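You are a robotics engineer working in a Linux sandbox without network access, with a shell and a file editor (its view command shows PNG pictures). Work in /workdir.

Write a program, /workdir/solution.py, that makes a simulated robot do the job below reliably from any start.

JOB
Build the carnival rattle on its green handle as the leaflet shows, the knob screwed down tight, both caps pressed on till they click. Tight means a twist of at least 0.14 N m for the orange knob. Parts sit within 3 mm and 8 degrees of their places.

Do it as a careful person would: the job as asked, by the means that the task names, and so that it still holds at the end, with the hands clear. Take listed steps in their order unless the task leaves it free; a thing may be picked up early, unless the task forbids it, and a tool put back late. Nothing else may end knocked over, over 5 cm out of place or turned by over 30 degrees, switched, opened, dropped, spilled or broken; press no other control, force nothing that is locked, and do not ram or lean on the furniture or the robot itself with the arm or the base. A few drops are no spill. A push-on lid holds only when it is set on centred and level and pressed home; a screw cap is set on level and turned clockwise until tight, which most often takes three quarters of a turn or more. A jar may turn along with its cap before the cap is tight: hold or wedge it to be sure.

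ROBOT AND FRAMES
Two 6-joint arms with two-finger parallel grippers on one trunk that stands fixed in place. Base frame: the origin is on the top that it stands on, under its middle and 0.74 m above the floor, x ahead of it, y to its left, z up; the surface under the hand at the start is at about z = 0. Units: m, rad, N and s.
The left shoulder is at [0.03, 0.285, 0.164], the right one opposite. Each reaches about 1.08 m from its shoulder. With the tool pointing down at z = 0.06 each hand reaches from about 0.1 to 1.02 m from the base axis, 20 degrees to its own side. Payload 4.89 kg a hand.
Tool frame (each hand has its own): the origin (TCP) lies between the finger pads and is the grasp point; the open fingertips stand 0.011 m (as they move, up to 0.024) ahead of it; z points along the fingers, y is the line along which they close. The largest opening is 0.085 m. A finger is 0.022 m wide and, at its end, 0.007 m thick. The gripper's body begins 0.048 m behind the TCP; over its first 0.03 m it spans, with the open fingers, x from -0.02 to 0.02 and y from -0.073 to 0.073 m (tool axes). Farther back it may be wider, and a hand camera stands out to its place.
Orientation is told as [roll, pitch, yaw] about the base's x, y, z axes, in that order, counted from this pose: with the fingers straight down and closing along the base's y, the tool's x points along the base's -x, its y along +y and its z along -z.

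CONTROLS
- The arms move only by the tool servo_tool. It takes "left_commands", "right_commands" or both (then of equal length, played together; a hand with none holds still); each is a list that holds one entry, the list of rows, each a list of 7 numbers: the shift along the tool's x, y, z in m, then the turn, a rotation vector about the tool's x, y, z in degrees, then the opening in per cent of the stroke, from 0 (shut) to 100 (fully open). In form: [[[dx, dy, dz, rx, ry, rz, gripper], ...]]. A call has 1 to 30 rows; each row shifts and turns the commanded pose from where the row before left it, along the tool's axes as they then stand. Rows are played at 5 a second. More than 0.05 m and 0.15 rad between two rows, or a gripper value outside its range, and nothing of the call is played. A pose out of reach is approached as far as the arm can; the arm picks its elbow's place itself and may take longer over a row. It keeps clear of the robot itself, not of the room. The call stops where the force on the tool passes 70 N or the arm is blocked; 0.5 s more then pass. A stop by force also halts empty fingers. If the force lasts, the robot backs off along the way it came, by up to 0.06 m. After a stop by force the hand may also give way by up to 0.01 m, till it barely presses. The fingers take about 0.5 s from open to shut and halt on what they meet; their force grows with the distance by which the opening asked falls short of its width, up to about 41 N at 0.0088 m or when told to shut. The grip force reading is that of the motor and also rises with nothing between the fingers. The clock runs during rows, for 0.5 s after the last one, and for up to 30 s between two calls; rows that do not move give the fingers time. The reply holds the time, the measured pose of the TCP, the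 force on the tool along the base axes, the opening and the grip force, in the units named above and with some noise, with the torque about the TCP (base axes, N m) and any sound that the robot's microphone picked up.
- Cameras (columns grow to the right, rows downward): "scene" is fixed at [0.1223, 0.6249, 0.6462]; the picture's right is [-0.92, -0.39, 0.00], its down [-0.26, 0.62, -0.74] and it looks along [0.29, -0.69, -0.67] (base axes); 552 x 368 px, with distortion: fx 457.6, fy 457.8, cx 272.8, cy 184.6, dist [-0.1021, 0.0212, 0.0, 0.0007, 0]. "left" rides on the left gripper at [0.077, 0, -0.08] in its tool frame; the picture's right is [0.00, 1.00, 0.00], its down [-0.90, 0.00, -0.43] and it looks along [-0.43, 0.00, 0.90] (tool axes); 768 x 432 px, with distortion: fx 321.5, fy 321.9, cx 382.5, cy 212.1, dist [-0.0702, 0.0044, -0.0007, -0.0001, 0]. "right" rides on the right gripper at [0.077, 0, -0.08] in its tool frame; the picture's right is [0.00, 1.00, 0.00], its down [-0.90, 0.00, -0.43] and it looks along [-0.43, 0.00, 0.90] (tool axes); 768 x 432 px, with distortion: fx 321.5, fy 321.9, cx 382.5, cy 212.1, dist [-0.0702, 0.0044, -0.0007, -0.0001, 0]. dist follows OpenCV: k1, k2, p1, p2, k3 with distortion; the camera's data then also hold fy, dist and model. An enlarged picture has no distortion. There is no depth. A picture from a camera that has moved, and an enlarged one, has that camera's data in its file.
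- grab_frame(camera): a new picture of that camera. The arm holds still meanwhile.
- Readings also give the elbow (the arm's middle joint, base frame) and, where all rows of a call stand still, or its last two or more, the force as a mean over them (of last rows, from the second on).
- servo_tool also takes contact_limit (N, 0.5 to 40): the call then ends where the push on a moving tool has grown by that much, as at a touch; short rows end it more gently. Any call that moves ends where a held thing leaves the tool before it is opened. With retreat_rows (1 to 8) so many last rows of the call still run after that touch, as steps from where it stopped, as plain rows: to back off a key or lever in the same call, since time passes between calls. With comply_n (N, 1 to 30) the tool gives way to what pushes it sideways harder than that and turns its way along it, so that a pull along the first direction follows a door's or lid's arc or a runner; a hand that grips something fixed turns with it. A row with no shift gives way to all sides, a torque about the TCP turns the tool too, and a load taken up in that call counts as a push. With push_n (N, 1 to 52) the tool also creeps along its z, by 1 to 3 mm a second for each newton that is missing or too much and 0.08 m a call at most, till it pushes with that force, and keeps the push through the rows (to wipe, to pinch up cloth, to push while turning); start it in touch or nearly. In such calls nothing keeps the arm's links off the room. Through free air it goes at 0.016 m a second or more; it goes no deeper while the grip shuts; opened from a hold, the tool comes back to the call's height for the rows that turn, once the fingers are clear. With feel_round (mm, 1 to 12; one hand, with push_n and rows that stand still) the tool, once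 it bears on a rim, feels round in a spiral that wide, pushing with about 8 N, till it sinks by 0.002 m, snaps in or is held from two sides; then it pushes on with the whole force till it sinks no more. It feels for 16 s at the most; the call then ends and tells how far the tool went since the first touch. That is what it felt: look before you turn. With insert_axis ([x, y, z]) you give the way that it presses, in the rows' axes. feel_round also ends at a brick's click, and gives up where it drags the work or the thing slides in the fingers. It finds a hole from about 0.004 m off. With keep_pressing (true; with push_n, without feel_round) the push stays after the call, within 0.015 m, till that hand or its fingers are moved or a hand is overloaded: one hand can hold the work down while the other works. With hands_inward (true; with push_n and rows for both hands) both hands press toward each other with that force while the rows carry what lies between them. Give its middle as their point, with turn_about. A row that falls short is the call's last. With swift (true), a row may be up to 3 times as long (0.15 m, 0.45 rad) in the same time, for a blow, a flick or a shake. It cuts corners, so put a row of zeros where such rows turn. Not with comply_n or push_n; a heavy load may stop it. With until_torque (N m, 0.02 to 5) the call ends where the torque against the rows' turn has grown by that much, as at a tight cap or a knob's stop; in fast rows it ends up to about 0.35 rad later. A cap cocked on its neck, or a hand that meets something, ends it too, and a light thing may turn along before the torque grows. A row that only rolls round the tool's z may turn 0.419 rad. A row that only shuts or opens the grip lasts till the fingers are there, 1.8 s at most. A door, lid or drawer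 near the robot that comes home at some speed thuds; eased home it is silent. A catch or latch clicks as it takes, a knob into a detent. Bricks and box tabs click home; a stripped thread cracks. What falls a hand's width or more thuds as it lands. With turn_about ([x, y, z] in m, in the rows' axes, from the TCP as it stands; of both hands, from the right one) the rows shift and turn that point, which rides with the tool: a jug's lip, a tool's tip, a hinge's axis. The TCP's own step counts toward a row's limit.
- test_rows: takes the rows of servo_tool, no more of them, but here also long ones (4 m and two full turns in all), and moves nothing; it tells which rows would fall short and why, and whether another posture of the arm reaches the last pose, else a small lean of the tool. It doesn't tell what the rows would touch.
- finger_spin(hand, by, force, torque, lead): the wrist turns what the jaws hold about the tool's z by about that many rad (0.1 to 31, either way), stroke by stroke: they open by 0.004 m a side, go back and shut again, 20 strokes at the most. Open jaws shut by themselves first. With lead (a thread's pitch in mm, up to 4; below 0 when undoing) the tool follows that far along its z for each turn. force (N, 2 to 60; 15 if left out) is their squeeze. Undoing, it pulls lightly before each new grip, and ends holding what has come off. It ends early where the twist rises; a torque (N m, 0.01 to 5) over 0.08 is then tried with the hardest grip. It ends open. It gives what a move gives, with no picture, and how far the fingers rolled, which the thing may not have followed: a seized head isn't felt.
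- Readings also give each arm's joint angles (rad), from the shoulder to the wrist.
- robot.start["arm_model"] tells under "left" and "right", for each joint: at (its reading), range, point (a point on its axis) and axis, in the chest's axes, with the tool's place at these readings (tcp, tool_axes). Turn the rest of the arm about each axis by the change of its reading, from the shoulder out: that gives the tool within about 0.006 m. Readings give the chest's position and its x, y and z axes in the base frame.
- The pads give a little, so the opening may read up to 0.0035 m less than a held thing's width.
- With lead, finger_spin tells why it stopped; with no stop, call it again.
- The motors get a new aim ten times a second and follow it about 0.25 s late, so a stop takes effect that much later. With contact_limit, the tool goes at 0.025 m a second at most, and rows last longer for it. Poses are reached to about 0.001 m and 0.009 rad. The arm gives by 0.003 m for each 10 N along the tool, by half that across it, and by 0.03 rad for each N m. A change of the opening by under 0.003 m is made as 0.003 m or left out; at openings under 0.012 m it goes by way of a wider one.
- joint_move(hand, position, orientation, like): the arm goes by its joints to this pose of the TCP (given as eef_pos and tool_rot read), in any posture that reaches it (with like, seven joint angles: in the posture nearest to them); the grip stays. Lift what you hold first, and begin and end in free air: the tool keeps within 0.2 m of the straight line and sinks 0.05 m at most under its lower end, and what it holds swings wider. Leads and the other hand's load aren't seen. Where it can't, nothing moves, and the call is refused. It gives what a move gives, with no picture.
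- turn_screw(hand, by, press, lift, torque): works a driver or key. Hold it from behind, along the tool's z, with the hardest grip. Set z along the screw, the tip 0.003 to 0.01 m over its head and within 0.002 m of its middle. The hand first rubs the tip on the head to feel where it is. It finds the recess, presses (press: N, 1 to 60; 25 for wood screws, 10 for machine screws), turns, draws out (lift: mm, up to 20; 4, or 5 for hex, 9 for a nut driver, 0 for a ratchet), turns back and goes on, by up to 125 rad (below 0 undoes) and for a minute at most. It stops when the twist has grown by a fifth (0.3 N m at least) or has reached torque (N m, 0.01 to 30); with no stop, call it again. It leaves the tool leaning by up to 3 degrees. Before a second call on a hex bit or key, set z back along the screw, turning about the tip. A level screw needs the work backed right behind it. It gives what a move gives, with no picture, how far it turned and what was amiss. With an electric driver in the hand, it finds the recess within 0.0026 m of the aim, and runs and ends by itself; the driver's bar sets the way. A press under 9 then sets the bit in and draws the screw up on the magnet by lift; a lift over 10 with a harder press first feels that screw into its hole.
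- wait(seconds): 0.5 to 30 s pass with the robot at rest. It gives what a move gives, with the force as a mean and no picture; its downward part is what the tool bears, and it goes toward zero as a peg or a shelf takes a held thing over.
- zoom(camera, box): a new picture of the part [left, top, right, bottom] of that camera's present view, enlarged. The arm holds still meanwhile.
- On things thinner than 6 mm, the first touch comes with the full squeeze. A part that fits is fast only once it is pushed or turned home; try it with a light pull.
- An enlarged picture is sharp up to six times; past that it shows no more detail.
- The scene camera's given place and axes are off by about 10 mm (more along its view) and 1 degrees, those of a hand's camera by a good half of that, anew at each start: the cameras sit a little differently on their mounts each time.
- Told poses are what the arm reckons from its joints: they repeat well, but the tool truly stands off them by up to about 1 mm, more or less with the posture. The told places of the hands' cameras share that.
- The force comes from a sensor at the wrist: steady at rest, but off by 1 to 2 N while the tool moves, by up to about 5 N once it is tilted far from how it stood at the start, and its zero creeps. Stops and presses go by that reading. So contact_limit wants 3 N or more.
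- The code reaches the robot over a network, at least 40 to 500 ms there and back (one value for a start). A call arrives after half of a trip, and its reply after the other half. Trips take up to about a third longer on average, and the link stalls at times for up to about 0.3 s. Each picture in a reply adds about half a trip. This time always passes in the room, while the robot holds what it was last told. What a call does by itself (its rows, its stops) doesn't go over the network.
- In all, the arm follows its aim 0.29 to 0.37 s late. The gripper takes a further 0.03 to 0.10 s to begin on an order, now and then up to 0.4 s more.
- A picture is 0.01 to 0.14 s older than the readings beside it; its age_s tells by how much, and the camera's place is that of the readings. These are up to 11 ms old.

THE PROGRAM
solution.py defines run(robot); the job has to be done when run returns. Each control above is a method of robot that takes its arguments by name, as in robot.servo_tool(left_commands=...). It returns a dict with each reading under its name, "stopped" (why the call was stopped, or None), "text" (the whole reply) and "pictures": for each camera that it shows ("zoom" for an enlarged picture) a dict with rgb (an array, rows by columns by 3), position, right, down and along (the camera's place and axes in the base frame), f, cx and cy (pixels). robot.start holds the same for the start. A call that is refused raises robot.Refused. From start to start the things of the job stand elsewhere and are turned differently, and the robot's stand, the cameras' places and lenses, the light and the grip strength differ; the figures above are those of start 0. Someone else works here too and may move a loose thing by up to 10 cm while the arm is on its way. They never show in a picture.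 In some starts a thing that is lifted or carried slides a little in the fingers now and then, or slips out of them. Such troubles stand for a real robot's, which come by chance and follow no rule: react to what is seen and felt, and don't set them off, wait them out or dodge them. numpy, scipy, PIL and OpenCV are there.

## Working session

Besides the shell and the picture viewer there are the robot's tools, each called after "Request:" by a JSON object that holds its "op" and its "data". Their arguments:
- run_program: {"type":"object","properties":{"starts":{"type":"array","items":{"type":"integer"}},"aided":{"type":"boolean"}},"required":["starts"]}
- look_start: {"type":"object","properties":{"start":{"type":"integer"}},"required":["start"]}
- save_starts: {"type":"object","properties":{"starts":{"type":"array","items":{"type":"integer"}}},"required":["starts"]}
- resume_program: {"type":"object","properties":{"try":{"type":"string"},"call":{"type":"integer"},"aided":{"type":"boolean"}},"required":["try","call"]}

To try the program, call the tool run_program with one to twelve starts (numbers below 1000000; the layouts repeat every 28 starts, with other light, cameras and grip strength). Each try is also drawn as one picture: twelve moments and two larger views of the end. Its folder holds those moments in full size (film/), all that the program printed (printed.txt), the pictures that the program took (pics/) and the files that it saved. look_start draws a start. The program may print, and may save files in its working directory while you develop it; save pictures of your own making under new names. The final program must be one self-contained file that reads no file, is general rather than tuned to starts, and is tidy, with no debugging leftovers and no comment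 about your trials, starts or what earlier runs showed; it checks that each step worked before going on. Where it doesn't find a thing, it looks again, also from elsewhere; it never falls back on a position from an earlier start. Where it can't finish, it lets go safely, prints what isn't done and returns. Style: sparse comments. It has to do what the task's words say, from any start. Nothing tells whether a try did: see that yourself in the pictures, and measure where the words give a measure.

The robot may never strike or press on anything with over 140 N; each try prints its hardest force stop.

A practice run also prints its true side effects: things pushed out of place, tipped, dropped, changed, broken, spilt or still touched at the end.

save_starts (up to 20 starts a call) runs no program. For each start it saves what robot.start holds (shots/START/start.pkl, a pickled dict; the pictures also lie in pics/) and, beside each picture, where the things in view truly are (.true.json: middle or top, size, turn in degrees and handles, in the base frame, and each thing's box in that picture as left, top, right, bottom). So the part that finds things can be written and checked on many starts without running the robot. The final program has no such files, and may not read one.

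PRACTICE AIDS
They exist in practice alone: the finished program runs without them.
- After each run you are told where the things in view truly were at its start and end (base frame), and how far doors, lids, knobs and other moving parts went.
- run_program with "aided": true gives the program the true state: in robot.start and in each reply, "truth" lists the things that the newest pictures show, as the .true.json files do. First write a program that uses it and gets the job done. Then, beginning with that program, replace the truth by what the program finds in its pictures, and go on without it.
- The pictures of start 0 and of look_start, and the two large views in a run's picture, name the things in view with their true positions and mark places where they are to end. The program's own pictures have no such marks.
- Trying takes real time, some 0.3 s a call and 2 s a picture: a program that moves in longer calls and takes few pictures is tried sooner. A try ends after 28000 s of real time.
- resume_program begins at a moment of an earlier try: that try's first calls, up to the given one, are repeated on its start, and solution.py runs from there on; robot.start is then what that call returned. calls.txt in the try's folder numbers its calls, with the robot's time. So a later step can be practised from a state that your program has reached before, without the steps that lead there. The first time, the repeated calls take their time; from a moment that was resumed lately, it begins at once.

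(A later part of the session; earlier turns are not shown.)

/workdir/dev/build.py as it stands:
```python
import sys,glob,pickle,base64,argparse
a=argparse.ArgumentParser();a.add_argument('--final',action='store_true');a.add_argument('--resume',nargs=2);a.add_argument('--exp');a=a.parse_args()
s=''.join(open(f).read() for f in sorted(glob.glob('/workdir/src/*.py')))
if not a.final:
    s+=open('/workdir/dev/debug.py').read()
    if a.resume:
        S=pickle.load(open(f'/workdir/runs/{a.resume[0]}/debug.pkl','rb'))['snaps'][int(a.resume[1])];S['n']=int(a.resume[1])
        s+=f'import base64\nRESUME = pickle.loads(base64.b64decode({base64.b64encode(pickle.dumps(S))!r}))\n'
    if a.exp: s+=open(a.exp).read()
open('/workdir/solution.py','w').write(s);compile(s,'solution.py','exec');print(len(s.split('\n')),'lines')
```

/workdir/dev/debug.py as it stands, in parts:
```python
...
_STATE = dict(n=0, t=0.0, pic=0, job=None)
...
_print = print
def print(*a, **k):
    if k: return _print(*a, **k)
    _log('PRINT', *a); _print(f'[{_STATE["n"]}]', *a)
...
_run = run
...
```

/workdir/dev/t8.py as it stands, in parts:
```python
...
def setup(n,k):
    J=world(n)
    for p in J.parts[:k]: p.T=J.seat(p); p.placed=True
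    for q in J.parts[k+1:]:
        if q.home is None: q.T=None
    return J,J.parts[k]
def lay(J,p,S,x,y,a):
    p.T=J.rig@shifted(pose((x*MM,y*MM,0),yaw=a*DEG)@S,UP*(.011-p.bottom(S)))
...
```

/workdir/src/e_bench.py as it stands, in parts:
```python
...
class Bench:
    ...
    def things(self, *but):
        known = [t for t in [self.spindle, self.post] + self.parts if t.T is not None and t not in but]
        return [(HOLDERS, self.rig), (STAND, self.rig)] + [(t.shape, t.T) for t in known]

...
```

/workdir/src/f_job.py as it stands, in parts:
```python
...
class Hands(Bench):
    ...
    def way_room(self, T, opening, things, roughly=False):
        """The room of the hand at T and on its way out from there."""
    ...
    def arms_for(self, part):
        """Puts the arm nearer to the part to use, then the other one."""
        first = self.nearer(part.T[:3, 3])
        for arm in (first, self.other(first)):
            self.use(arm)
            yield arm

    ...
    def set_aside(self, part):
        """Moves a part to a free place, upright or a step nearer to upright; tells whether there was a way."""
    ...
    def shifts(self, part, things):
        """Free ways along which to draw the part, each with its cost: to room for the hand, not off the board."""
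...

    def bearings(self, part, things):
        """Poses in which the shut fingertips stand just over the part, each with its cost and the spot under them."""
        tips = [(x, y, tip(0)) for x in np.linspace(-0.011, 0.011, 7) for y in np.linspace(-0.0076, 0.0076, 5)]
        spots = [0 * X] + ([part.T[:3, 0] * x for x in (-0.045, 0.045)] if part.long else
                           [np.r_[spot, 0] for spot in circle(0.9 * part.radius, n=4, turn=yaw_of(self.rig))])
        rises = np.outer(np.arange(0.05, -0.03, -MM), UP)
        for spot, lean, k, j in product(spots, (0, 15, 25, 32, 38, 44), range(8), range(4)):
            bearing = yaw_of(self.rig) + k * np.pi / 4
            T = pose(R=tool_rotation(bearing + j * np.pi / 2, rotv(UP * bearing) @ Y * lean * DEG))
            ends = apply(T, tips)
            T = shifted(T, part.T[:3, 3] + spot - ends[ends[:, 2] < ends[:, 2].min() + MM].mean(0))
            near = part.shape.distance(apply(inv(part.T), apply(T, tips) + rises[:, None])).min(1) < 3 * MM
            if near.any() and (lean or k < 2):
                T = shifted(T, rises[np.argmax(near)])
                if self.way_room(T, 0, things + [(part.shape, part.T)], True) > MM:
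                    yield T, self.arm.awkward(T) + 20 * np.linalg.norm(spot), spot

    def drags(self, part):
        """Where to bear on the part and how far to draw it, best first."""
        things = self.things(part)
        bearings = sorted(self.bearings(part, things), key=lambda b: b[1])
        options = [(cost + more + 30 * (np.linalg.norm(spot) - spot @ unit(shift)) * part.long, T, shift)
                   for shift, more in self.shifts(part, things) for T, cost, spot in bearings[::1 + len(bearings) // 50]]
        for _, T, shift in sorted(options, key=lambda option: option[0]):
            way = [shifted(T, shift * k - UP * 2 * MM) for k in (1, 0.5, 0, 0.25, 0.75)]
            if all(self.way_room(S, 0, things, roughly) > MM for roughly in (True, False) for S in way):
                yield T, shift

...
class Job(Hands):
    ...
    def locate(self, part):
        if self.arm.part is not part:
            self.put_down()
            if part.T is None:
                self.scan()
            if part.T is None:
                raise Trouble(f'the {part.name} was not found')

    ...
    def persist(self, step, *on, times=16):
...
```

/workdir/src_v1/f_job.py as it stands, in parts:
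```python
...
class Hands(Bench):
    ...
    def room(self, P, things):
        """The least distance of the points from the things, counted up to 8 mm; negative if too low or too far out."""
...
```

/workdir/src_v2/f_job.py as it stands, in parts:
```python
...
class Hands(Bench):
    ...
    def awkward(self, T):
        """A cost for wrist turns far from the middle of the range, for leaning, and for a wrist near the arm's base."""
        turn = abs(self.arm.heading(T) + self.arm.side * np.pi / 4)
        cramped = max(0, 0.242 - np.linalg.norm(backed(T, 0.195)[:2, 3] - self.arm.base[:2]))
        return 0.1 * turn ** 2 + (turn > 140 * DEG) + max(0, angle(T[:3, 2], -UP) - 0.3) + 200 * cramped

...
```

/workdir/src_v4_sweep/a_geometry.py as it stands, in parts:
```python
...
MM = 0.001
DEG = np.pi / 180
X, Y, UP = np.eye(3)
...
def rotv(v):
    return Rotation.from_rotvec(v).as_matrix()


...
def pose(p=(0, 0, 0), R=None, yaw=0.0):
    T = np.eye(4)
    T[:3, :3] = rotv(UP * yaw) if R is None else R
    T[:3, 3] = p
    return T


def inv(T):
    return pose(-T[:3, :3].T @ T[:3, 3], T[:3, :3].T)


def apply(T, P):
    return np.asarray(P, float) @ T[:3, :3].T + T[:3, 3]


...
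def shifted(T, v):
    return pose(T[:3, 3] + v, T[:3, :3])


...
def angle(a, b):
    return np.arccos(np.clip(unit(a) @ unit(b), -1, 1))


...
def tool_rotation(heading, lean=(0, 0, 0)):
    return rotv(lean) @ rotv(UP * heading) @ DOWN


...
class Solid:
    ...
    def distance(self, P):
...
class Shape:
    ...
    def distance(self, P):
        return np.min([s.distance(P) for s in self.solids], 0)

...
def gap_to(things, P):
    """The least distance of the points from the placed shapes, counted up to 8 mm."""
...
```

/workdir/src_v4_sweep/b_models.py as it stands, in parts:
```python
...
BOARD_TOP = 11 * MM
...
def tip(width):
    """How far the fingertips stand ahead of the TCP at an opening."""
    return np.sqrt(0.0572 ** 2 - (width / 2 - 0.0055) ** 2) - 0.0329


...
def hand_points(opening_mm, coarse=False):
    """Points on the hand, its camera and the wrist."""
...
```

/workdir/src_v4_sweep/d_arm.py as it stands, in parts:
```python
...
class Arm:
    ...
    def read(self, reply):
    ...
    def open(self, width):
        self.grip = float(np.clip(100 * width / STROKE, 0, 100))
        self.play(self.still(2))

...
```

```bash
cd /workdir && cat dev/plan1.py | head -30; cat > dev/t9.py <<'EOF'
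exec(open('/workdir/dev/t8.py').read().split("if __name__=='__main__':\n  if sys")[0])
for k,x,y,a in [(1,84,-8,10),(6,39,0,0),(6,89,-10,0),(7,31,0,0),(7,97,10,0),(7,139,0,0),(7,118,31,0),(7,0,-31,0)]:
    J,p=setup(9,k);lay(J,p,pose(),x,y,a)
    for arm in J.arms_for(p):
        th=J.things(p);t=time.time()
        b=list(J.bearings(p,th));s=list(J.shifts(p,th))
        P=apply(p.T,p.shape.points[::4])+UP*MM
        print(p.name,x,y,arm.name,'bear',len(b),'shifts',len(s),'gap',round(gap_to(th,P)*1e3,2),sorted(set(round(angle(T[:3,2],-UP)/DEG) for T,_,_ in b)),f'{time.time()-t:.1f}')
        break
EOF
python3 dev/t9.py
```

```text
exec(open('/workdir/dev/lib.py').read())
sys.path.insert(0,'/workdir');from show_truth import load
NAMES=dict(zip(['blue side plate','yellow cog','purple slotted block','thin wooden tongue','red checked side plate','white washer','orange knob'],range(7)))
def world(n):
    J=Job(FakeRobot(n));T=load(n);ref=[t for t in T if t['name']=='thin wooden tongue']
    H=np.array(ref[0]['centre'][:2])+[-0.13,0.055] if ref else np.array([t for t in T if t['name']=='red checked side plate'][0]['centre'][:2])+[-0.13,0.243]
    J.rig=J.spindle.T=J.post.T=pose([*H,0],yaw=-np.pi/2);k=7
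    for t in T:
        if t['name']=='pink cap': p=J.parts[k];k+=1
        elif t['name'] in NAMES: p=J.parts[NAMES[t['name']]]
        else: continue
        ax=Y if abs(t['centre'][0]-H[0]-.19)<.01 else -X
        p.T=pose(t['centre'],rotv(ax*t['tilt']*DEG)@rotv(UP*t['yaw']*DEG))
    for p in J.parts:
        if p.home is not None: p.T=J.rig@p.home
    J.use=lambda a:setattr(J,'arm',a);J.arm=J.left;J.locate=lambda p:None
    for a in(J.left,J.right): a.reaches=lambda w:True
    return J
def desc(J,p,plan):
    if not plan: return 'NONE'
    return f'{J.arm.name[0]}'+'>'.join(f'{J.arm.heading(T@plan.grasp)/DEG:.0f}/{angle((T@plan.grasp)[:3,2],-UP)/DEG:.0f}' for T in (p.T,plan.goal))+f' c{plan.cost:.1f} b{plan.bite*1e3:.1f}'
if __name__=='__main__':
  for n in map(int,sys.argv[1:]):
    J=world(n);out=[];t=time.time()
    def aside(p):
        plan=J.plan(p,righting,onto(J.free_places(p)))
        out.append(f'ASIDE {p.name} {desc(J,p,plan)}'+(f' to {apply(inv(J.rig),plan.goal[:3,3])[:2]*1e3}' if plan else ''))
        if plan: p.T=plan.goal
        return bool(plan)
    J.set_aside=aside
cog 84 -8 right bear 2 shifts 49 gap 1.21 [25] 1.4
knob 39 0 left bear 0 shifts 56 gap 0.95 [] 1.9
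knob 89 -10 right bear 2 shifts 59 gap 0.95 [44] 1.8
first cap 31 0 left bear 0 shifts 65 gap 0.45 [] 2.3
first cap 97 10 right bear 0 shifts 67 gap 0.45 [] 2.2
first cap 139 0 right bear 0 shifts 69 gap 0.45 [] 2.0
first cap 118 31 right bear 0 shifts 64 gap 0.45 [] 2.3
first cap 0 -31 left bear 0 shifts 78 gap 0.45 [] 2.5
```

```bash
cd /workdir && python3 - <<'EOF'
import sys
sys.path.insert(0,'dev'); from sub import sub
s=open('src/f_job.py').read()
a=s.index('    def bearings(self');b=s.index('    def drags(self')
new='''    def bearings(self, part, things):
        """Poses in which the shut fingertips stand just over the part, each with its cost and the spot under them."""
        tips = np.array([(x, y, tip(0)) for x in np.linspace(-0.011, 0.011, 7) for y in np.linspace(-0.0076, 0.0076, 5)])
        P = apply(part.T, part.shape.points)
        top = P[P[:, 2] > P[:, 2].max() - 2 * MM] - part.T[:3, 3]
        rises = np.outer(np.arange(0.02, -0.02, -MM), UP)
        for heading, bearing, lean, out in self.chance.random((6000, 4)) * (2 * np.pi, 2 * np.pi, 46 * DEG, 1):
            T = pose(R=tool_rotation(heading, rotv(UP * bearing) @ Y * lean))
            ends, spot = apply(T, tips), self.chance.choice(top) * (0.8 * out ** 0.3, 0.8 * out ** 0.3, 1)
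            T = shifted(T, part.T[:3, 3] + spot - self.chance.choice(ends[ends[:, 2] < ends[:, 2].min() + 3.5 * MM]))
            near = part.shape.distance(apply(inv(part.T), apply(T, tips) + rises[:, None])).min(1) < 3 * MM
            T = shifted(T, rises[np.argmax(near)])
            if near.any() and self.way_room(T, 0, things + [(part.shape, part.T)], True) > MM:
                yield T, self.arm.awkward(T) + lean + 20 * np.linalg.norm(spot[:2]), spot * (1, 1, 0)

'''
s=s[:a]+new+s[b:]
s=s.replace("sorted(self.bearings(part, things), key=lambda b: b[1])","list(islice(self.bearings(part, things), 60))").replace("in bearings[::1 + len(bearings) // 50]]","in bearings]")
open('src/f_job.py','w').write(s)
EOF
python3 dev/t9.py; (python3 dev/t8.py a > /tmp/a.txt & python3 dev/t8.py b > /tmp/b.txt; wait; cat /tmp/a.txt /tmp/b.txt)
```

```text
cog 84 -8 right bear 6 shifts 49 gap 1.21 [19, 37, 43, 44, 45, 46] 5.6
knob 39 0 left bear 2 shifts 56 gap 0.95 [40, 46] 7.4
knob 89 -10 right bear 4 shifts 59 gap 0.95 [39, 43, 45, 46] 7.4
first cap 31 0 left bear 0 shifts 65 gap 0.45 [] 8.8
first cap 97 10 right bear 0 shifts 67 gap 0.45 [] 8.3
first cap 139 0 right bear 5 shifts 69 gap 0.45 [16, 20, 24, 38, 44] 7.9
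first cap 118 31 right bear 5 shifts 64 gap 0.45 [8, 16, 39, 40] 8.1
first cap 0 -31 left bear 12 shifts 78 gap 0.45 [20, 21, 31, 34, 36, 42, 44, 45, 46] 9.0
cog (44, 8) drag35>[44 46] FIT 21s
cog (64, 0) aside(c5 l45 t7) 8s
cog (84, -8) drag45>[ 84 -46] FIT 18s
block (60, 0) drag43>[55 21] drag25>[115  81] FIT 22s
knob (39, 0) drag46>[ 58 -33] FIT 37s
knob (89, -10) drag42>[ 89 -48] FIT 37s
first cap (31, 0) STUCK 40s
first cap (64, -5) drag45>[ 64 -43] FIT 39s
first cap (97, 10) STUCK 36s
first cap (139, 0) drag38>[246 -29] FIT 32s
first cap (118, 31) drag39>[229  31] FIT 33s
first cap (0, -31) drag31>[-110  -31] FIT 36s
washer (60, 0) drag36>[ 60 -38] drag31>[-47 -67] FIT 20s
tongue (78.4, 23.3, 81) drag5>[ 56 105] over(c4) 4s
tongue (84, 40, 23) drag11>[94 77] over(c3) 3s
tongue (75.5, 36, 0) drag26>[15 96] over(c4) 5s
tongue (104, 38, 8) drag19>[ 8 93] over(c4) 4s
tongue (100, -35.5, 0) drag21>[236 -35] over(c3) 4s
tongue edge drag11>[40 92] aside(c4 l45 t0) 22s
blue off drag8>[  75 -101] drag2>[  95 -107] FIT 4s
checked drag8>[196 -48] over(c5) 5s
```

```bash
cd /workdir && python3 - <<'EOF'
import sys
sys.path.insert(0,'dev'); from sub import sub
sub('src/f_job.py',("""            T = shifted(T, part.T[:3, 3] + spot - self.chance.choice(ends[ends[:, 2] < ends[:, 2].min() + 3.5 * MM]))
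""","""            lowest = ends[ends[:, 2] < ends[:, 2].min() + max(0.5, 5 - 9 * lean) * MM]
            T = shifted(T, part.T[:3, 3] + spot - self.chance.choice(lowest))
"""))
EOF
python3 dev/t9.py; cat dev/e_drag.py; echo ------; cat dev/e_drop.py; echo -----; cat dev/debug.py; cat dev/l.sh dev/s.sh
```

```text
cog 84 -8 right bear 7 shifts 49 gap 1.21 [20, 22, 23, 24, 29, 36, 46] 5.7
knob 39 0 left bear 0 shifts 56 gap 0.95 [] 7.4
knob 89 -10 right bear 0 shifts 59 gap 0.95 [] 7.5
first cap 31 0 left bear 0 shifts 65 gap 0.45 [] 8.7
first cap 97 10 right bear 0 shifts 67 gap 0.45 [] 8.1
first cap 139 0 right bear 1 shifts 69 gap 0.45 [44] 7.5
first cap 118 31 right bear 2 shifts 64 gap 0.45 [5, 7] 7.9
first cap 0 -31 left bear 3 shifts 78 gap 0.45 [37, 45] 8.4

def experiment(robot):
    J = Job(robot); p = J.cog; J.use(J.left); arm = J.arm
    def tell(tag):
        r = robot.grab_frame(camera='scene'); t = r['truth']['things'] if isinstance(r['truth'], dict) else r['truth']
        print(tag, [(x['name'][:10], (apply(inv(J.rig), x.get('centre', x.get('middle'))) * 1e3).round().tolist(), x.get('tilt')) for x in t if any(k in x['name'] for k in ('cog', 'knob', 'cap', 'work board'))])
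    tips = [(x, y, tip(0)) for x in np.linspace(-0.011, 0.011, 7) for y in np.linspace(-0.0076, 0.0076, 5)]
    def drag(p, way, lean, k, depth, length=0.04):
        way = J.rig[:3, :3] @ way
        T = pose(R=tool_rotation(np.arctan2(way[1], way[0]) + k * np.pi / 2, np.cross(UP, way) * lean * DEG))
        ends = apply(T, tips); low = ends[:, 2].min()
        top = np.r_[p.T[:2, 3], apply(p.T, p.shape.points)[:, 2].max() + 2 * MM]
        T = shifted(T, top - np.r_[ends[ends[:, 2] < low + MM, :2].mean(0), low])
        print('room', J.way_room(T, 0, J.things(p)), J.way_room(shifted(T, way * length), 0, J.things(p)), T[:3, 2], T[:3, 0])
        if J.way_room(T, 0, J.things(p)) < 0: return
        arm.grip = 0.0; arm.travel(backed(T, APPROACH), gently=True)
        arm.move(shifted(T, UP * 2 * MM), step=5 * MM, contact_limit=6); arm.touch_down()
        arm.attempt(shifted(arm.T, -UP * depth)); f = arm.force
        for _ in range(2):
            arm.attempt(shifted(arm.aim, way * length / 2), step=4 * MM); print('F', f, arm.force, arm.T[2, 3])
        arm.attempt(shifted(arm.T, UP * 5 * MM)); arm.exit = backed(arm.aim, APPROACH)[:3, 3]; arm.withdraw()
        tell(p.name)
    tell('start')
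    for q, way, lean in ((J.cog, unit(np.array([0.2, 1, 0])), 50), (J.knob, Y, 30), (J.caps[0], X, 0), (J.caps[1], -Y * 0 + -X, 45)):
        for k in (0, 2, 1):
            T0 = q.T
            n = _STATE['n']
            try: drag(q, way, lean, k, 1.2 * MM, 0.03)
            except Trouble as e: print(e); arm.withdraw()
            if _STATE['n'] > n: q.T = shifted(q.T, J.rig[:3, :3] @ way * 0.03); break
------

# ---- practice of drop recovery
_DROPS, _LEFT = {}, {}
_play = Arm.play
def _drop_play(self, rows, **options):
    part = self.part
    if part and part.name in _DROPS and not options:
        k = _DROPS[part.name]
        if k < len(rows) - 1:
            del _DROPS[part.name]
            rows = [list(r) for r in rows[:k + 2]] if k + 2 <= 30 else [[0] * 7] * 2
            for r in rows[-2:]: r[6] = min(100, 100 * (self.width + 0.005) / STROKE)
            self.read(self.robot.servo_tool(**{self.name + '_commands': [rows]}))
            _log('DROP', part.name, apply(inv(_STATE['job'].rig), self.T[:3, 3]) * 1e3)
            _print('dropped', part.name, 'at call', _STATE['n'], 'z', round(self.T[2, 3] * 1e3))
            return _play(self, self.still(3))
        _DROPS[part.name] -= len(rows)
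    return _play(self, rows, **options)
Arm.play = _drop_play
_KEYS = dict(zip('blue cog block tongue checked washer knob first second'.split(), 'blue cog block tongue checked washer knob cap cap'.split()))
def experiment(robot):
    rng = np.random.default_rng(int(robot.start['pictures']['scene']['rgb'].sum()) + DROP_SEED if 'scene' in robot.start.get('pictures', {}) else DROP_SEED)
    for p in kit():
        r = DROP_RATE.get(p.name, DROP_RATE[None]); _LEFT[p.name] = int(r) + (rng.random() < r % 1)
    _fetch, _fit = Job.fetch, Job.fit
    def fetch(self, part):
        _fetch(self, part)
        if _LEFT[part.name]:
            _LEFT[part.name] -= 1; _DROPS[part.name] = int(rng.integers(*DROP_ROWS))
    class Enough(Exception): pass
    def fit(self, part):
        _fit(self, part)
        if part.name == STOP_AFTER: raise Enough
    Job.fetch, Job.fit = fetch, fit
    inner = robot._r
    class Tap:
        start, Refused = inner.start, inner.Refused
        def __getattr__(s, name):
            def call(**k):
                r = getattr(inner, name)(**k)
                J = _STATE['job']
                if _STATE['t'] > 2600 or time.process_time() > 700: raise Enough
                if name == 'grab_frame' and J.rig is not None and 'truth' in r:
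                    for p in J.parts:
                        if p.fell is not None and p.T is None:
                            for t in (r['truth']['things'] if isinstance(r['truth'], dict) and 'things' in r['truth'] else r['truth']):
                                try:
                                    if _KEYS[p.name.split()[0]] in t['name'] and ('plate' in p.name) == ('plate' in t['name']):
                                        _log('TRUTH', t['name'], apply(inv(J.rig), t.get('centre', t.get('middle'))) * 1e3, {a: b for a, b in t.items() if a in ('yaw', 'tilt', 'foot_top_z')})
                                except Exception as e: _log('TRUTH?', repr(t)[:200])
                return r
            return call
    robot._r = Tap()
    with suppress(Enough):
        _run(robot)
DROP_SEED = 1
DROP_ROWS = (2, 14)
DROP_RATE = {None: 0.55, 'tongue': 0}
STOP_AFTER = None
-----


# ---- development only
import pickle, os, time, traceback
np.set_printoptions(suppress=True, linewidth=200, precision=2)
_LOG = open('log.txt', 'w')
_STATE = dict(n=0, t=0.0, pic=0, job=None)
def _log(*a):
    print(f'[{_STATE["n"]} {_STATE["t"]:.0f}s]', *a, file=_LOG); _LOG.flush()
_print = print
def print(*a, **k):
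    if k: return _print(*a, **k)
    _log('PRINT', *a); _print(f'[{_STATE["n"]}]', *a)
class _Spy:
    def __init__(s, robot): s._r = robot; s.start = robot.start; s.Refused = robot.Refused
    def __getattr__(s, name):
        f = getattr(s._r, name)
        def call(**k):
            _STATE['n'] += 1
            r = f(**k)
            _STATE['t'] = r.get('time_s', _STATE['t'])
            if name == 'test_rows':
                if 'every row' not in r['text']: _log('test_rows', r['text'][:160].replace('\n', ' '))
            elif name not in ('zoom', 'grab_frame'):
                h = k.get('hand') or ('left' if 'left_commands' in k else 'right' if 'right_commands' in k else _STATE['job'].arm.name)
                extra = [l for l in r['text'].split('\n') if not l.startswith(('left', 'right', 'time_s', 'chest'))]
                opts = {a: b for a, b in k.items() if 'commands' not in a}
                _log(' ', name[:5], h[0], len(k.get(h + '_commands', [[]])[0]), opts or '', 'p', np.array(r[h + '_eef_pos']) * 1e3, 'r', np.degrees(r[h + '_tool_rot']).round(1),
                     'F', np.array(r[h + '_wrist_force']), 'M', np.array(r[h + '_wrist_torque']), 'w', r[h + '_grip_width'], r['stopped'] or '', ' | '.join(extra)[:400])
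            return r
        return call
_views = []
_align = align
def align(views, shape, place, sigma, reaches=(10, 6, 4, 3), x=None):
    x, share = _align(views, shape, place, sigma, reaches, x)
    for v in views:
        v.fits = getattr(v, 'fits', {})
        if share >= v.fits.get(id(shape), (0, 0, -1))[2]: v.fits[id(shape)] = (shape, place(x, 0), share)
    return x, share
def _flush():
    while _views:
        n, tag, v = _views.pop(0)
        im = np.clip(v.rgb * 1.25, 0, 255).astype(np.uint8); txt = f'{n} {tag}'
        for shape, T, share in getattr(v, 'fits', {}).values():
            txt += f' {share:.2f}'
            i, uv, _, rim = seen_edges(v, shape, T)
            for (a, b), r in zip(uv, rim): cv2.circle(im, (int(a * 16), int(b * 16)), 14, (0, 255, 0) if r else (0, 255, 255), -1, cv2.LINE_AA, 4)
            J = _STATE['job']
            _log('   fit', n, tag, round(share, 2), len(i), (apply(inv(J.rig), T[:3, 3]) * 1e3, np.degrees(logr(inv(J.rig) @ T))) if J.rig is not None else '')
        cv2.putText(im, txt, (5, 18), 0, 0.6, (255, 255, 0), 2)
        cv2.imwrite(f'v{n:04d}.jpg', im[..., ::-1], [1, 85])
        _VIEWS[n] = dict(tag=tag, T=v.T, f=v.f, c=v.c, tool=v.tool, w=v.w, state=v.state)
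_VIEWS = {}
def _snapshot(J):
    return dict(rig=J.rig, spindle=J.spindle.T, post=J.post.T, arm=J.arm and J.arm.name,
                parts=[{k: v for k, v in p.__dict__.items() if k in ('T', 'fell', 'placed', 'clicked', 'done')} for p in J.parts],
                arms=[dict(aim=a.aim, exit=a.exit, grip=a.grip, mount=a.mount, held=a.held, part=a.part and J.parts.index(a.part),
                           lens=dict({k: v for k, v in a.lens.items() if k != 'rgb'}, shape=a.lens['rgb'].shape)) for a in (J.left, J.right)])
_view = Arm.view
def _spy_view(self, points=None):
    if not (_STACK and _STACK[-1].startswith('study')): _flush()
    v = _view(self, points)
    v.tool, v.w, v.state = self.T, self.width, _snapshot(_STATE['job'])
    _views.append((_STATE['n'], '/'.join(_STACK[-2:]), v))
    return v
Arm.view = _spy_view
_STACK, _SNAPS = [], {}
def _trace(cls, name):
    f = getattr(cls, name)
    def g(self, *a, **k):
        _flush()
        tag = name + ''.join(':' + x.name for x in a if hasattr(x, 'name'))
        _STACK.append(tag); _log('>' * len(_STACK), tag); _SNAPS[_STATE['n']] = _snapshot(self)
        try:
            r = f(self, *a, **k)
            _flush()
            if name == 'plan' and r:
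                ends = [(round(self.arm.heading(T @ G) / DEG), round(angle((T @ G)[:3, 2], -UP) / DEG)) for T, G in ((a[0].T, r.take), (r.goal, r.grasp)) if T is not None]
                _log('plan', self.arm.name, 'cost', round(r.cost, 2), 'heading/lean', ends, 'tilt', round(a[0].tilt(r.goal) / DEG), 'bite', round(r.bite / MM, 1), 'open', round((r.opening - r.width) / MM))
            if name in ('study', 'glance'): _log(name, a[0].name, (apply(inv(self.rig), a[0].T[:3, 3]) * 1e3, np.degrees(logr(inv(self.rig) @ a[0].T)).round(1), round(a[0].tilt(a[0].T) / DEG)) if r else None)
            if name == 'measure_hold': _log('held', self.arm.held[:3, 3] * 1e3, 'axis', np.degrees(self.arm.held[:2, 2]))
            if name == 'calibrate': _log('mount', self.arm.mount[:3, 3] * 1e3, 'rig', self.rig[:3, 3] * 1e3, yaw_of(self.rig) / DEG)
            return r
        except Trouble as e:
            if not hasattr(e, 'seen'): e.seen = 1; _log('TROUBLE', e)
            raise
        finally: _STACK.pop()
    setattr(cls, name, g)
for _n in ('find_rig calibrate scan glance study plan grasp measure_hold release set_aside sight_guide set_on confirm fit clear_site '
           'tighten press_home hand_over drag finish follow_rig').split():
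    if hasattr(Job, _n): _trace(Job, _n)
_init = Job.__init__
def _spy_init(self, robot):
    _STATE['job'] = self
    S = globals().get('RESUME')
    if S:
        robot.start = dict(robot.start, pictures={n: dict(a['lens'], rgb=np.zeros(a['lens']['shape'])) for n, a in zip(('left', 'right'), S['arms'])}, arm_model={n: dict(point=[[0.06, y, 0]]) for n, y in (('left', 0.42), ('right', -0.42))})
    _init(self, robot)
    if S:
        _STATE['n'] = S['n']; self.build = self.assemble
        self.rig, self.spindle.T, self.post.T, self.arm = S['rig'], S['spindle'], S['post'], S['arm'] and getattr(self, S['arm'])
        for p, d in zip(self.parts, S['parts']): p.__dict__.update(d)
        for a, d in zip((self.left, self.right), S['arms']):
            a.__dict__.update({k: v for k, v in d.items() if k != 'lens'}); a.part = None if d['part'] is None else self.parts[d['part']]
Job.__init__ = _spy_init
_run = run
def run(robot):
    t = time.process_time()
    try:
        globals().get('experiment', _run)(_Spy(robot))
    except Exception:
        print(traceback.format_exc()[-900:])
    _flush(); _SNAPS[_STATE['n']] = _snapshot(_STATE['job'])
    pickle.dump(dict(views=_VIEWS, snaps=_SNAPS), open('debug.pkl', 'wb'))
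    print('end', round(_STATE['t']), 's, cpu', round(time.process_time() - t))
#!/bin/bash
# run lo hi
awk -v lo=$2 -v hi=$3 '{n=substr($1,2)+0; if(n>=lo && n<=hi) print}' /workdir/runs/$1/log.txt | sed -e 's/array//g; s/  */ /g; s/\[ /[/g; s/contact_limit/cl/; s/; the commanded pose is now the measured one//g' | cut -c1-${4:-190}
#!/bin/bash
grep -E "DROP|TRUTH|TROUBLE|\] study|\] plan |> (drag)|\] held|passed its" runs/$1/log.txt | sed -n '/DROP/,$p' | grep -v "study .* None" | sed -e 's/array//g; s/  */ /g; s/thin wooden //; s/foot_top_z/z/; s/heading.lean//' | cut -c1-${2:-125} | awk '{k=$0; sub(/^\[[^]]*\]/,"",k); if (k!=p) print; p=k}'
```

```bash
cd /workdir && python3 - <<'EOF'
import sys
sys.path.insert(0,'dev'); from sub import sub
s=open('src/f_job.py').read()
a=s.index('        for heading, bearing, lean, out in');b=s.index('            near = part.shape.distance(apply(inv(part.T), apply(T, tips) + rises')
new='''        for _ in range(8000):
            bearing, lean = self.chance.uniform(0, 2 * np.pi), 46 * DEG * self.chance.random() ** 0.6
            heading = bearing + self.chance.integers(4) * np.pi / 2 + self.chance.normal(0, 6 * DEG)
            T = pose(R=tool_rotation(heading, rotv(UP * bearing) @ Y * lean))
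            ends, spot = apply(T, tips), self.chance.choice(top) * (1 - self.chance.uniform(0.15, 0.6) * (1 - UP))
            T = shifted(T, part.T[:3, 3] + spot - self.chance.choice(ends[ends[:, 2] < ends[:, 2].min() + 2.5 * MM]))
            if self.room(apply(shifted(T, UP * 3 * MM), hand_points(0, True)), things) < 0:
                continue
'''
s=s[:a]+new+s[b:]
s=s.replace("spot * (1, 1, 0)","spot * (1 - UP)")
open('src/f_job.py','w').write(s)
EOF
python3 dev/t9.py; (python3 dev/t8.py a > /tmp/a.txt & python3 dev/t8.py b > /tmp/b.txt; wait; cat /tmp/a.txt /tmp/b.txt)
```

```text
cog 84 -8 right bear 19 shifts 49 gap 1.21 [20, 22, 24, 25, 28, 31, 38, 41, 43, 45, 46] 5.6
knob 39 0 left bear 6 shifts 56 gap 0.95 [44, 45, 46] 7.5
knob 89 -10 right bear 11 shifts 59 gap 0.95 [35, 41, 43, 44, 45, 46] 7.4
first cap 31 0 left bear 2 shifts 65 gap 0.45 [45, 46] 8.9
first cap 97 10 right bear 0 shifts 67 gap 0.45 [] 7.8
first cap 139 0 right bear 4 shifts 69 gap 0.45 [39, 43, 44] 7.0
first cap 118 31 right bear 8 shifts 64 gap 0.45 [33, 40, 41, 42, 43, 45, 46] 7.6
first cap 0 -31 left bear 37 shifts 78 gap 0.45 [20, 23, 25, 29, 31, 32, 33, 34, 37, 39, 40, 41, 42, 43, 44, 45, 46] 8.5
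cog (44, 8) drag37>[44 46] FIT 19s
cog (64, 0) aside(c5 l45 t7) 8s
cog (84, -8) drag43>[ 84 -46] FIT 16s
block (60, 0) drag46>[ 70 -37] aside(c5 l46 t7) 16s
knob (39, 0) drag44>[39 21] drag28>[ 61 103] FIT 50s
knob (89, -10) drag46>[ 79 -47] FIT 27s
first cap (31, 0) STUCK 42s
first cap (64, -5) drag36>[ 64 -43] FIT 40s
first cap (97, 10) STUCK 37s
first cap (139, 0) drag44>[250   0] FIT 28s
first cap (118, 31) drag33>[229  31] FIT 30s
first cap (0, -31) drag39>[-110  -31] FIT 33s
washer (60, 0) drag36>[ 60 -38] drag22>[-47 -67] FIT 18s
tongue (78.4, 23.3, 81) drag3>[ 56 105] over(c4) 3s
tongue (84, 40, 23) drag10>[103  73] over(c3) 3s
tongue (75.5, 36, 0) drag27>[15 96] over(c4) 4s
tongue (104, 38, 8) drag8>[ 8 93] over(c4) 3s
tongue (100, -35.5, 0) drag22>[236 -35] over(c3) 4s
tongue edge drag33>[40 92] aside(c4 l45 t0) 21s
blue off drag10>[  72 -107] FIT 2s
checked drag20>[196 -48] over(c5) 5s
```

```bash
cd /workdir && sed -i 's/46 \* DEG \* self.chance.random() \*\* 0.6/50 * DEG * self.chance.random() ** 0.6/' src/f_job.py && cat > dev/e_under.py <<'EOF'

def experiment(robot):
    rng = np.random.default_rng(int(robot.start['pictures']['scene']['rgb'].sum()))
    class Enough(Exception): pass
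    _assemble = Job.assemble
    def assemble(J):
        sets = [dict(knob=(52, 0), c0=(80, -5), c1=(146, 5)), dict(knob=(78, -4), c0=(45, 8), c1=(10, -36)), dict(c0=(64, 0), c1=(118, 38), knob=(0, -45))]
        S = sets[rng.integers(3)]
        _print('setup', S)
        for key, p in (('c0', J.caps[0]), ('c1', J.caps[1]), ('knob', J.knob)):
            def put():
                J.locate(p)
                J.free_places = lambda part: [pose(apply(J.rig, (S[key][0] * MM, S[key][1] * MM, BOARD_TOP)) - UP * part.shape.lo[2], yaw=a * DEG) for a in range(0, 360, 30)]
                try: _print(key, J.set_aside(p))
                finally: del J.free_places
            J.persist(put)
        J.clear_site = lambda p: None
        _assemble(J)
    Job.assemble = assemble
    inner = robot._r
    class Tap:
        start, Refused = inner.start, inner.Refused
        def __getattr__(s, name):
            def call(**k):
                r = getattr(inner, name)(**k)
                if _STATE['t'] > 2600 or time.process_time() > 900: raise Enough
                return r
            return call
    robot._r = Tap()
    with suppress(Enough):
        _run(robot)
EOF
python3 dev/build.py --exp dev/e_under.py
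```

```text
1884 lines
```

Request:
{"op": "run_program", "data": {"starts": [29,30,32], "aided": true}}

```text
start 29: the program ran to its end; ended at 2346 s after 809 calls; force stops 0; side effects: none; picture: runs/030_start29/film.png
truly, at the start (base frame, m): blue side plate middle [0.418, 0.272, 0.04], turned -90.0 degrees; yellow cog middle [0.352, 0.177, 0.023], turned -134.0 degrees; purple slotted block middle [0.306, 0.312, 0.023], turned 103.0 degrees; thin wooden tongue middle [0.418, 0.08, 0.026], turned -90.0 degrees; red checked side plate middle [0.418, -0.108, 0.022], turned -90.0 degrees; white washer middle [0.348, -0.055, 0.021], turned -90.0 degrees; orange knob middle [0.35, 0.097, 0.02], turned -142.0 degrees; pink cap middle [0.312, -0.014, 0.017], turned 174.0 degrees; pink cap middle [0.344, -0.017, 0.017], turned -61.0 degrees; rattle leaflet middle [0.604, 0.121, 0.133], turned -93.0 degrees; rattle work board middle [0.343, 0.08, 0.05], turned -90.0 degrees; rattle handle middle [0.288, 0.135, 0.082], turned -90.0 degrees
truly, at the end (base frame, m): blue side plate middle [0.289, 0.077, 0.117], turned -90.0 degrees; yellow cog middle [0.289, 0.135, 0.114], turned 180.0 degrees; purple slotted block middle [0.289, 0.017, 0.114], turned -89.0 degrees; red checked side plate middle [0.289, 0.077, 0.129], turned -90.0 degrees; white washer middle [0.288, 0.135, 0.134], turned -45.0 degrees; orange knob middle [0.287, 0.068, 0.02], turned -15.0 degrees; pink cap middle [0.293, -0.012, 0.017], turned 174.0 degrees; pink cap middle [0.282, 0.047, 0.017], turned 85.0 degrees; rattle handle middle [0.288, 0.135, 0.082], turned -90.0 degrees; rattle work board middle [0.343, 0.08, 0.05], turned -90.0 degrees; rattle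 leaflet middle [0.604, 0.121, 0.133], turned -93.0 degrees; red tape gun middle [0.187, -0.686, 0.029], turned 10.0 degrees; folded teal t-shirt middle [0.313, -0.455, 0.031], turned -89.0 degrees; carton leaflet middle [0.527, -0.97, 0.133], turned -90.0 degrees; brown carton left top flap middle [0.278, -0.86, 0.008], turned to 0.0 degrees (shut 90.0, open 0.0); folded teal t-shirt middle [0.323, -0.451, 0.01], turned -91.0 degrees
truly, parts that move: brown carton left top flap turns from 90 (shut) to 0 (open) degrees: 0 at the start, 0 to 0 on the way, 0 at the end
setup {'knob': (52, 0), 'c0': (80, -5), 'c1': (146, 5)}
c0 True
c1 True
knob True
[452] Trying again: there is no way to take the knob
[681] Trying again: there is no way to take the knob
[809] end 2339 s, cpu 902

start 30: the program ran to its end; ended at 2347 s after 832 calls; force stops 0; side effects: none; picture: runs/030_start30/film.png
truly, at the start (base frame, m): blue side plate middle [0.418, 0.172, 0.04], turned -90.0 degrees; yellow cog middle [0.288, 0.174, 0.023], turned -131.0 degrees; purple slotted block middle [0.479, -0.04, 0.019], turned -89.0 degrees; thin wooden tongue middle [0.418, -0.02, 0.026], turned -90.0 degrees; red checked side plate middle [0.418, -0.208, 0.022], turned -90.0 degrees; white washer middle [0.348, -0.155, 0.021], turned -90.0 degrees; orange knob middle [0.339, -0.083, 0.02], turned 52.0 degrees; pink cap middle [0.35, 0.056, 0.017], turned 155.0 degrees; rattle leaflet middle [0.617, 0.07, 0.133], turned -93.0 degrees; rattle handle middle [0.288, 0.035, 0.082], turned -90.0 degrees; teal painting t-shirt middle [0.57, -0.514, 0.036], its own corners (two of the hem, then the upper outer ends) [[0.649, -0.509, 0.005], [0.577, -0.518, 0.005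], [0.521, -0.416, 0.005], [0.625, -0.591, 0.005]], the middle of its top edge [0.486, -0.491, 0.009], 20% lying open; shirt basket middle [0.573, -0.505, 0.045], turned 90.0 degrees; rattle work board middle [0.343, -0.02, 0.05], turned -90.0 degrees; folded teal t-shirt middle [0.313, -0.555, 0.031], turned -89.0 degrees
truly, at the end (base frame, m): blue side plate middle [0.288, -0.022, 0.117], turned -90.0 degrees; yellow cog middle [0.288, 0.035, 0.114], turned -179.0 degrees; purple slotted block middle [0.289, -0.082, 0.114], turned -90.0 degrees; red checked side plate middle [0.288, -0.023, 0.129], turned -90.0 degrees; white washer middle [0.288, 0.036, 0.134], turned -43.0 degrees; orange knob middle [0.288, 0.036, 0.147], turned 32.0 degrees; pink cap middle [0.299, -0.084, 0.139], turned 36.0 degrees; pink cap middle [0.278, -0.084, 0.139], turned -36.0 degrees; folded teal t-shirt middle [0.313, -0.555, 0.031], turned -89.0 degrees; folded teal t-shirt middle [0.323, -0.551, 0.01], turned -91.0 degrees; teal painting t-shirt middle [0.57, -0.514, 0.036], its own corners (two of the hem, then the upper outer ends) [[0.649, -0.509, 0.005], [0.577, -0.518, 0.005], [0.521, -0.416, 0.005], [0.625, -0.591, 0.005]], the middle of its top edge [0.486, -0.491, 0.009], 20% lying open; red tape gun middle [0.187, -0.786, 0.029], turned 10.0 degrees; shirt basket middle [0.573, -0.505, 0.045], turned 90.0 degrees
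setup {'knob': (52, 0), 'c0': (80, -5), 'c1': (146, 5)}
c0 True
c1 True
knob True
[501] Trying again: the left arm did not arrive: stopped in row 15 (left hand): the force on the tool changed by as much as was asked; the commanded pose now lies on the row's line, as far along as the tool got
[832] end 2347 s, cpu 716

start 32: the program ran to its end; ended at 588 s after 264 calls; force stops 0; side effects: none; picture: runs/030_start32/film.png
truly, at the start (base frame, m): blue side plate middle [0.418, 0.172, 0.04], turned -90.0 degrees; yellow cog middle [0.256, 0.164, 0.023], turned -95.0 degrees; purple slotted block middle [0.273, 0.242, 0.023], turned -140.0 degrees; thin wooden tongue middle [0.418, -0.02, 0.026], turned -90.0 degrees; red checked side plate middle [0.418, -0.208, 0.022], turned -90.0 degrees; white washer middle [0.348, -0.155, 0.021], turned -90.0 degrees; orange knob middle [0.364, 0.009, 0.02], turned 80.0 degrees; pink cap middle [0.353, -0.054, 0.017], turned -14.0 degrees; rattle leaflet middle [0.6, 0.055, 0.133], turned -92.0 degrees
truly, at the end (base frame, m): blue side plate middle [0.418, 0.172, 0.04], turned -90.0 degrees; yellow cog middle [0.256, 0.164, 0.023], turned -95.0 degrees; purple slotted block middle [0.273, 0.242, 0.023], turned -140.0 degrees; thin wooden tongue middle [0.418, -0.02, 0.026], turned -90.0 degrees; red checked side plate middle [0.418, -0.208, 0.022], turned -90.0 degrees; white washer middle [0.348, -0.155, 0.021], turned -90.0 degrees; orange knob middle [0.364, 0.009, 0.02], turned 80.0 degrees; pink cap middle [0.28, -0.197, 0.017], turned -45.0 degrees; pink cap middle [0.286, -0.043, 0.017], turned 53.0 degrees; folded teal t-shirt middle [0.313, -0.555, 0.031], turned -89.0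 degrees; folded teal t-shirt middle [0.323, -0.551, 0.01], turned -91.0 degrees; teal painting t-shirt middle [0.57, -0.514, 0.036], its own corners (two of the hem, then the upper outer ends) [[0.649, -0.51, 0.005], [0.577, -0.518, 0.005], [0.521, -0.416, 0.005], [0.625, -0.591, 0.005]], the middle of its top edge [0.486, -0.491, 0.009], 20% lying open; red tape gun middle [0.187, -0.786, 0.029], turned 10.0 degrees; shirt basket middle [0.573, -0.505, 0.045], turned 90.0 degrees
s the tool got
[112] Trying again: the right arm did not arrive: stopped in row 5 (right hand): the force on the tool changed by as much as was asked; the commanded pose now lies on the row's line, as far along as the tool got
[119] Trying again: the right arm did not arrive: stopped in row 5 (right hand): the force on the tool changed by as much as was asked; the commanded pose now lies on the row's line, as far along as the tool got
[149] Trying again: the right arm did not arrive: stopped in row 5 (right hand): the force on the tool changed by as much as was asked; the commanded pose now lies on the row's line, as far along as the tool got
[156] Trying again: the right arm did not arrive: stopped in row 5 (right hand): the force on the tool changed by as much as was asked; the commanded pose now lies on the row's line, as far along as the tool got
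[163] Trying again: the right arm did not arrive: stopped in row 5 (right hand): the force on the tool changed by as much as was asked; the commanded pose now lies on the row's line, as far along as the tool got
[170] Trying again: the right arm did not arrive: stopped in row 5 (right hand): the force on the tool changed by as much as was asked; the commanded pose now lies on the row's line, as far along as the tool got
[200] Trying again: the right arm did not arrive: stopped in row 5 (right hand): the force on the tool changed by as much as was asked; the commanded pose now lies on the row's line, as far along as the tool got
[207] Trying again: the right arm did not arrive: stopped in row 5 (right hand): the force on the tool changed by as much as was asked; the commanded pose now lies on the row's line, as far along as the tool got
[214] Trying again: the right arm did not arrive: stopped in row 5 (right hand): the force on the tool changed by as much as was asked; the commanded pose now lies on the row's line, as far along as the tool got
[221] Trying again: the right arm did not arrive: stopped in row 5 (right hand): the force on the tool changed by as much as was asked; the commanded pose now lies on the row's line, as far along as the tool got
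[251] Trying again: the right arm did not arrive: stopped in row 5 (right hand): the force on the tool changed by as much as was asked; the commanded pose now lies on the row's line, as far along as the tool got
[251] Giving up (too many tries). Not fitted: blue plate, cog, block, tongue, checked plate, washer, knob, first cap, second cap
[264] end 587 s, cpu 41
```

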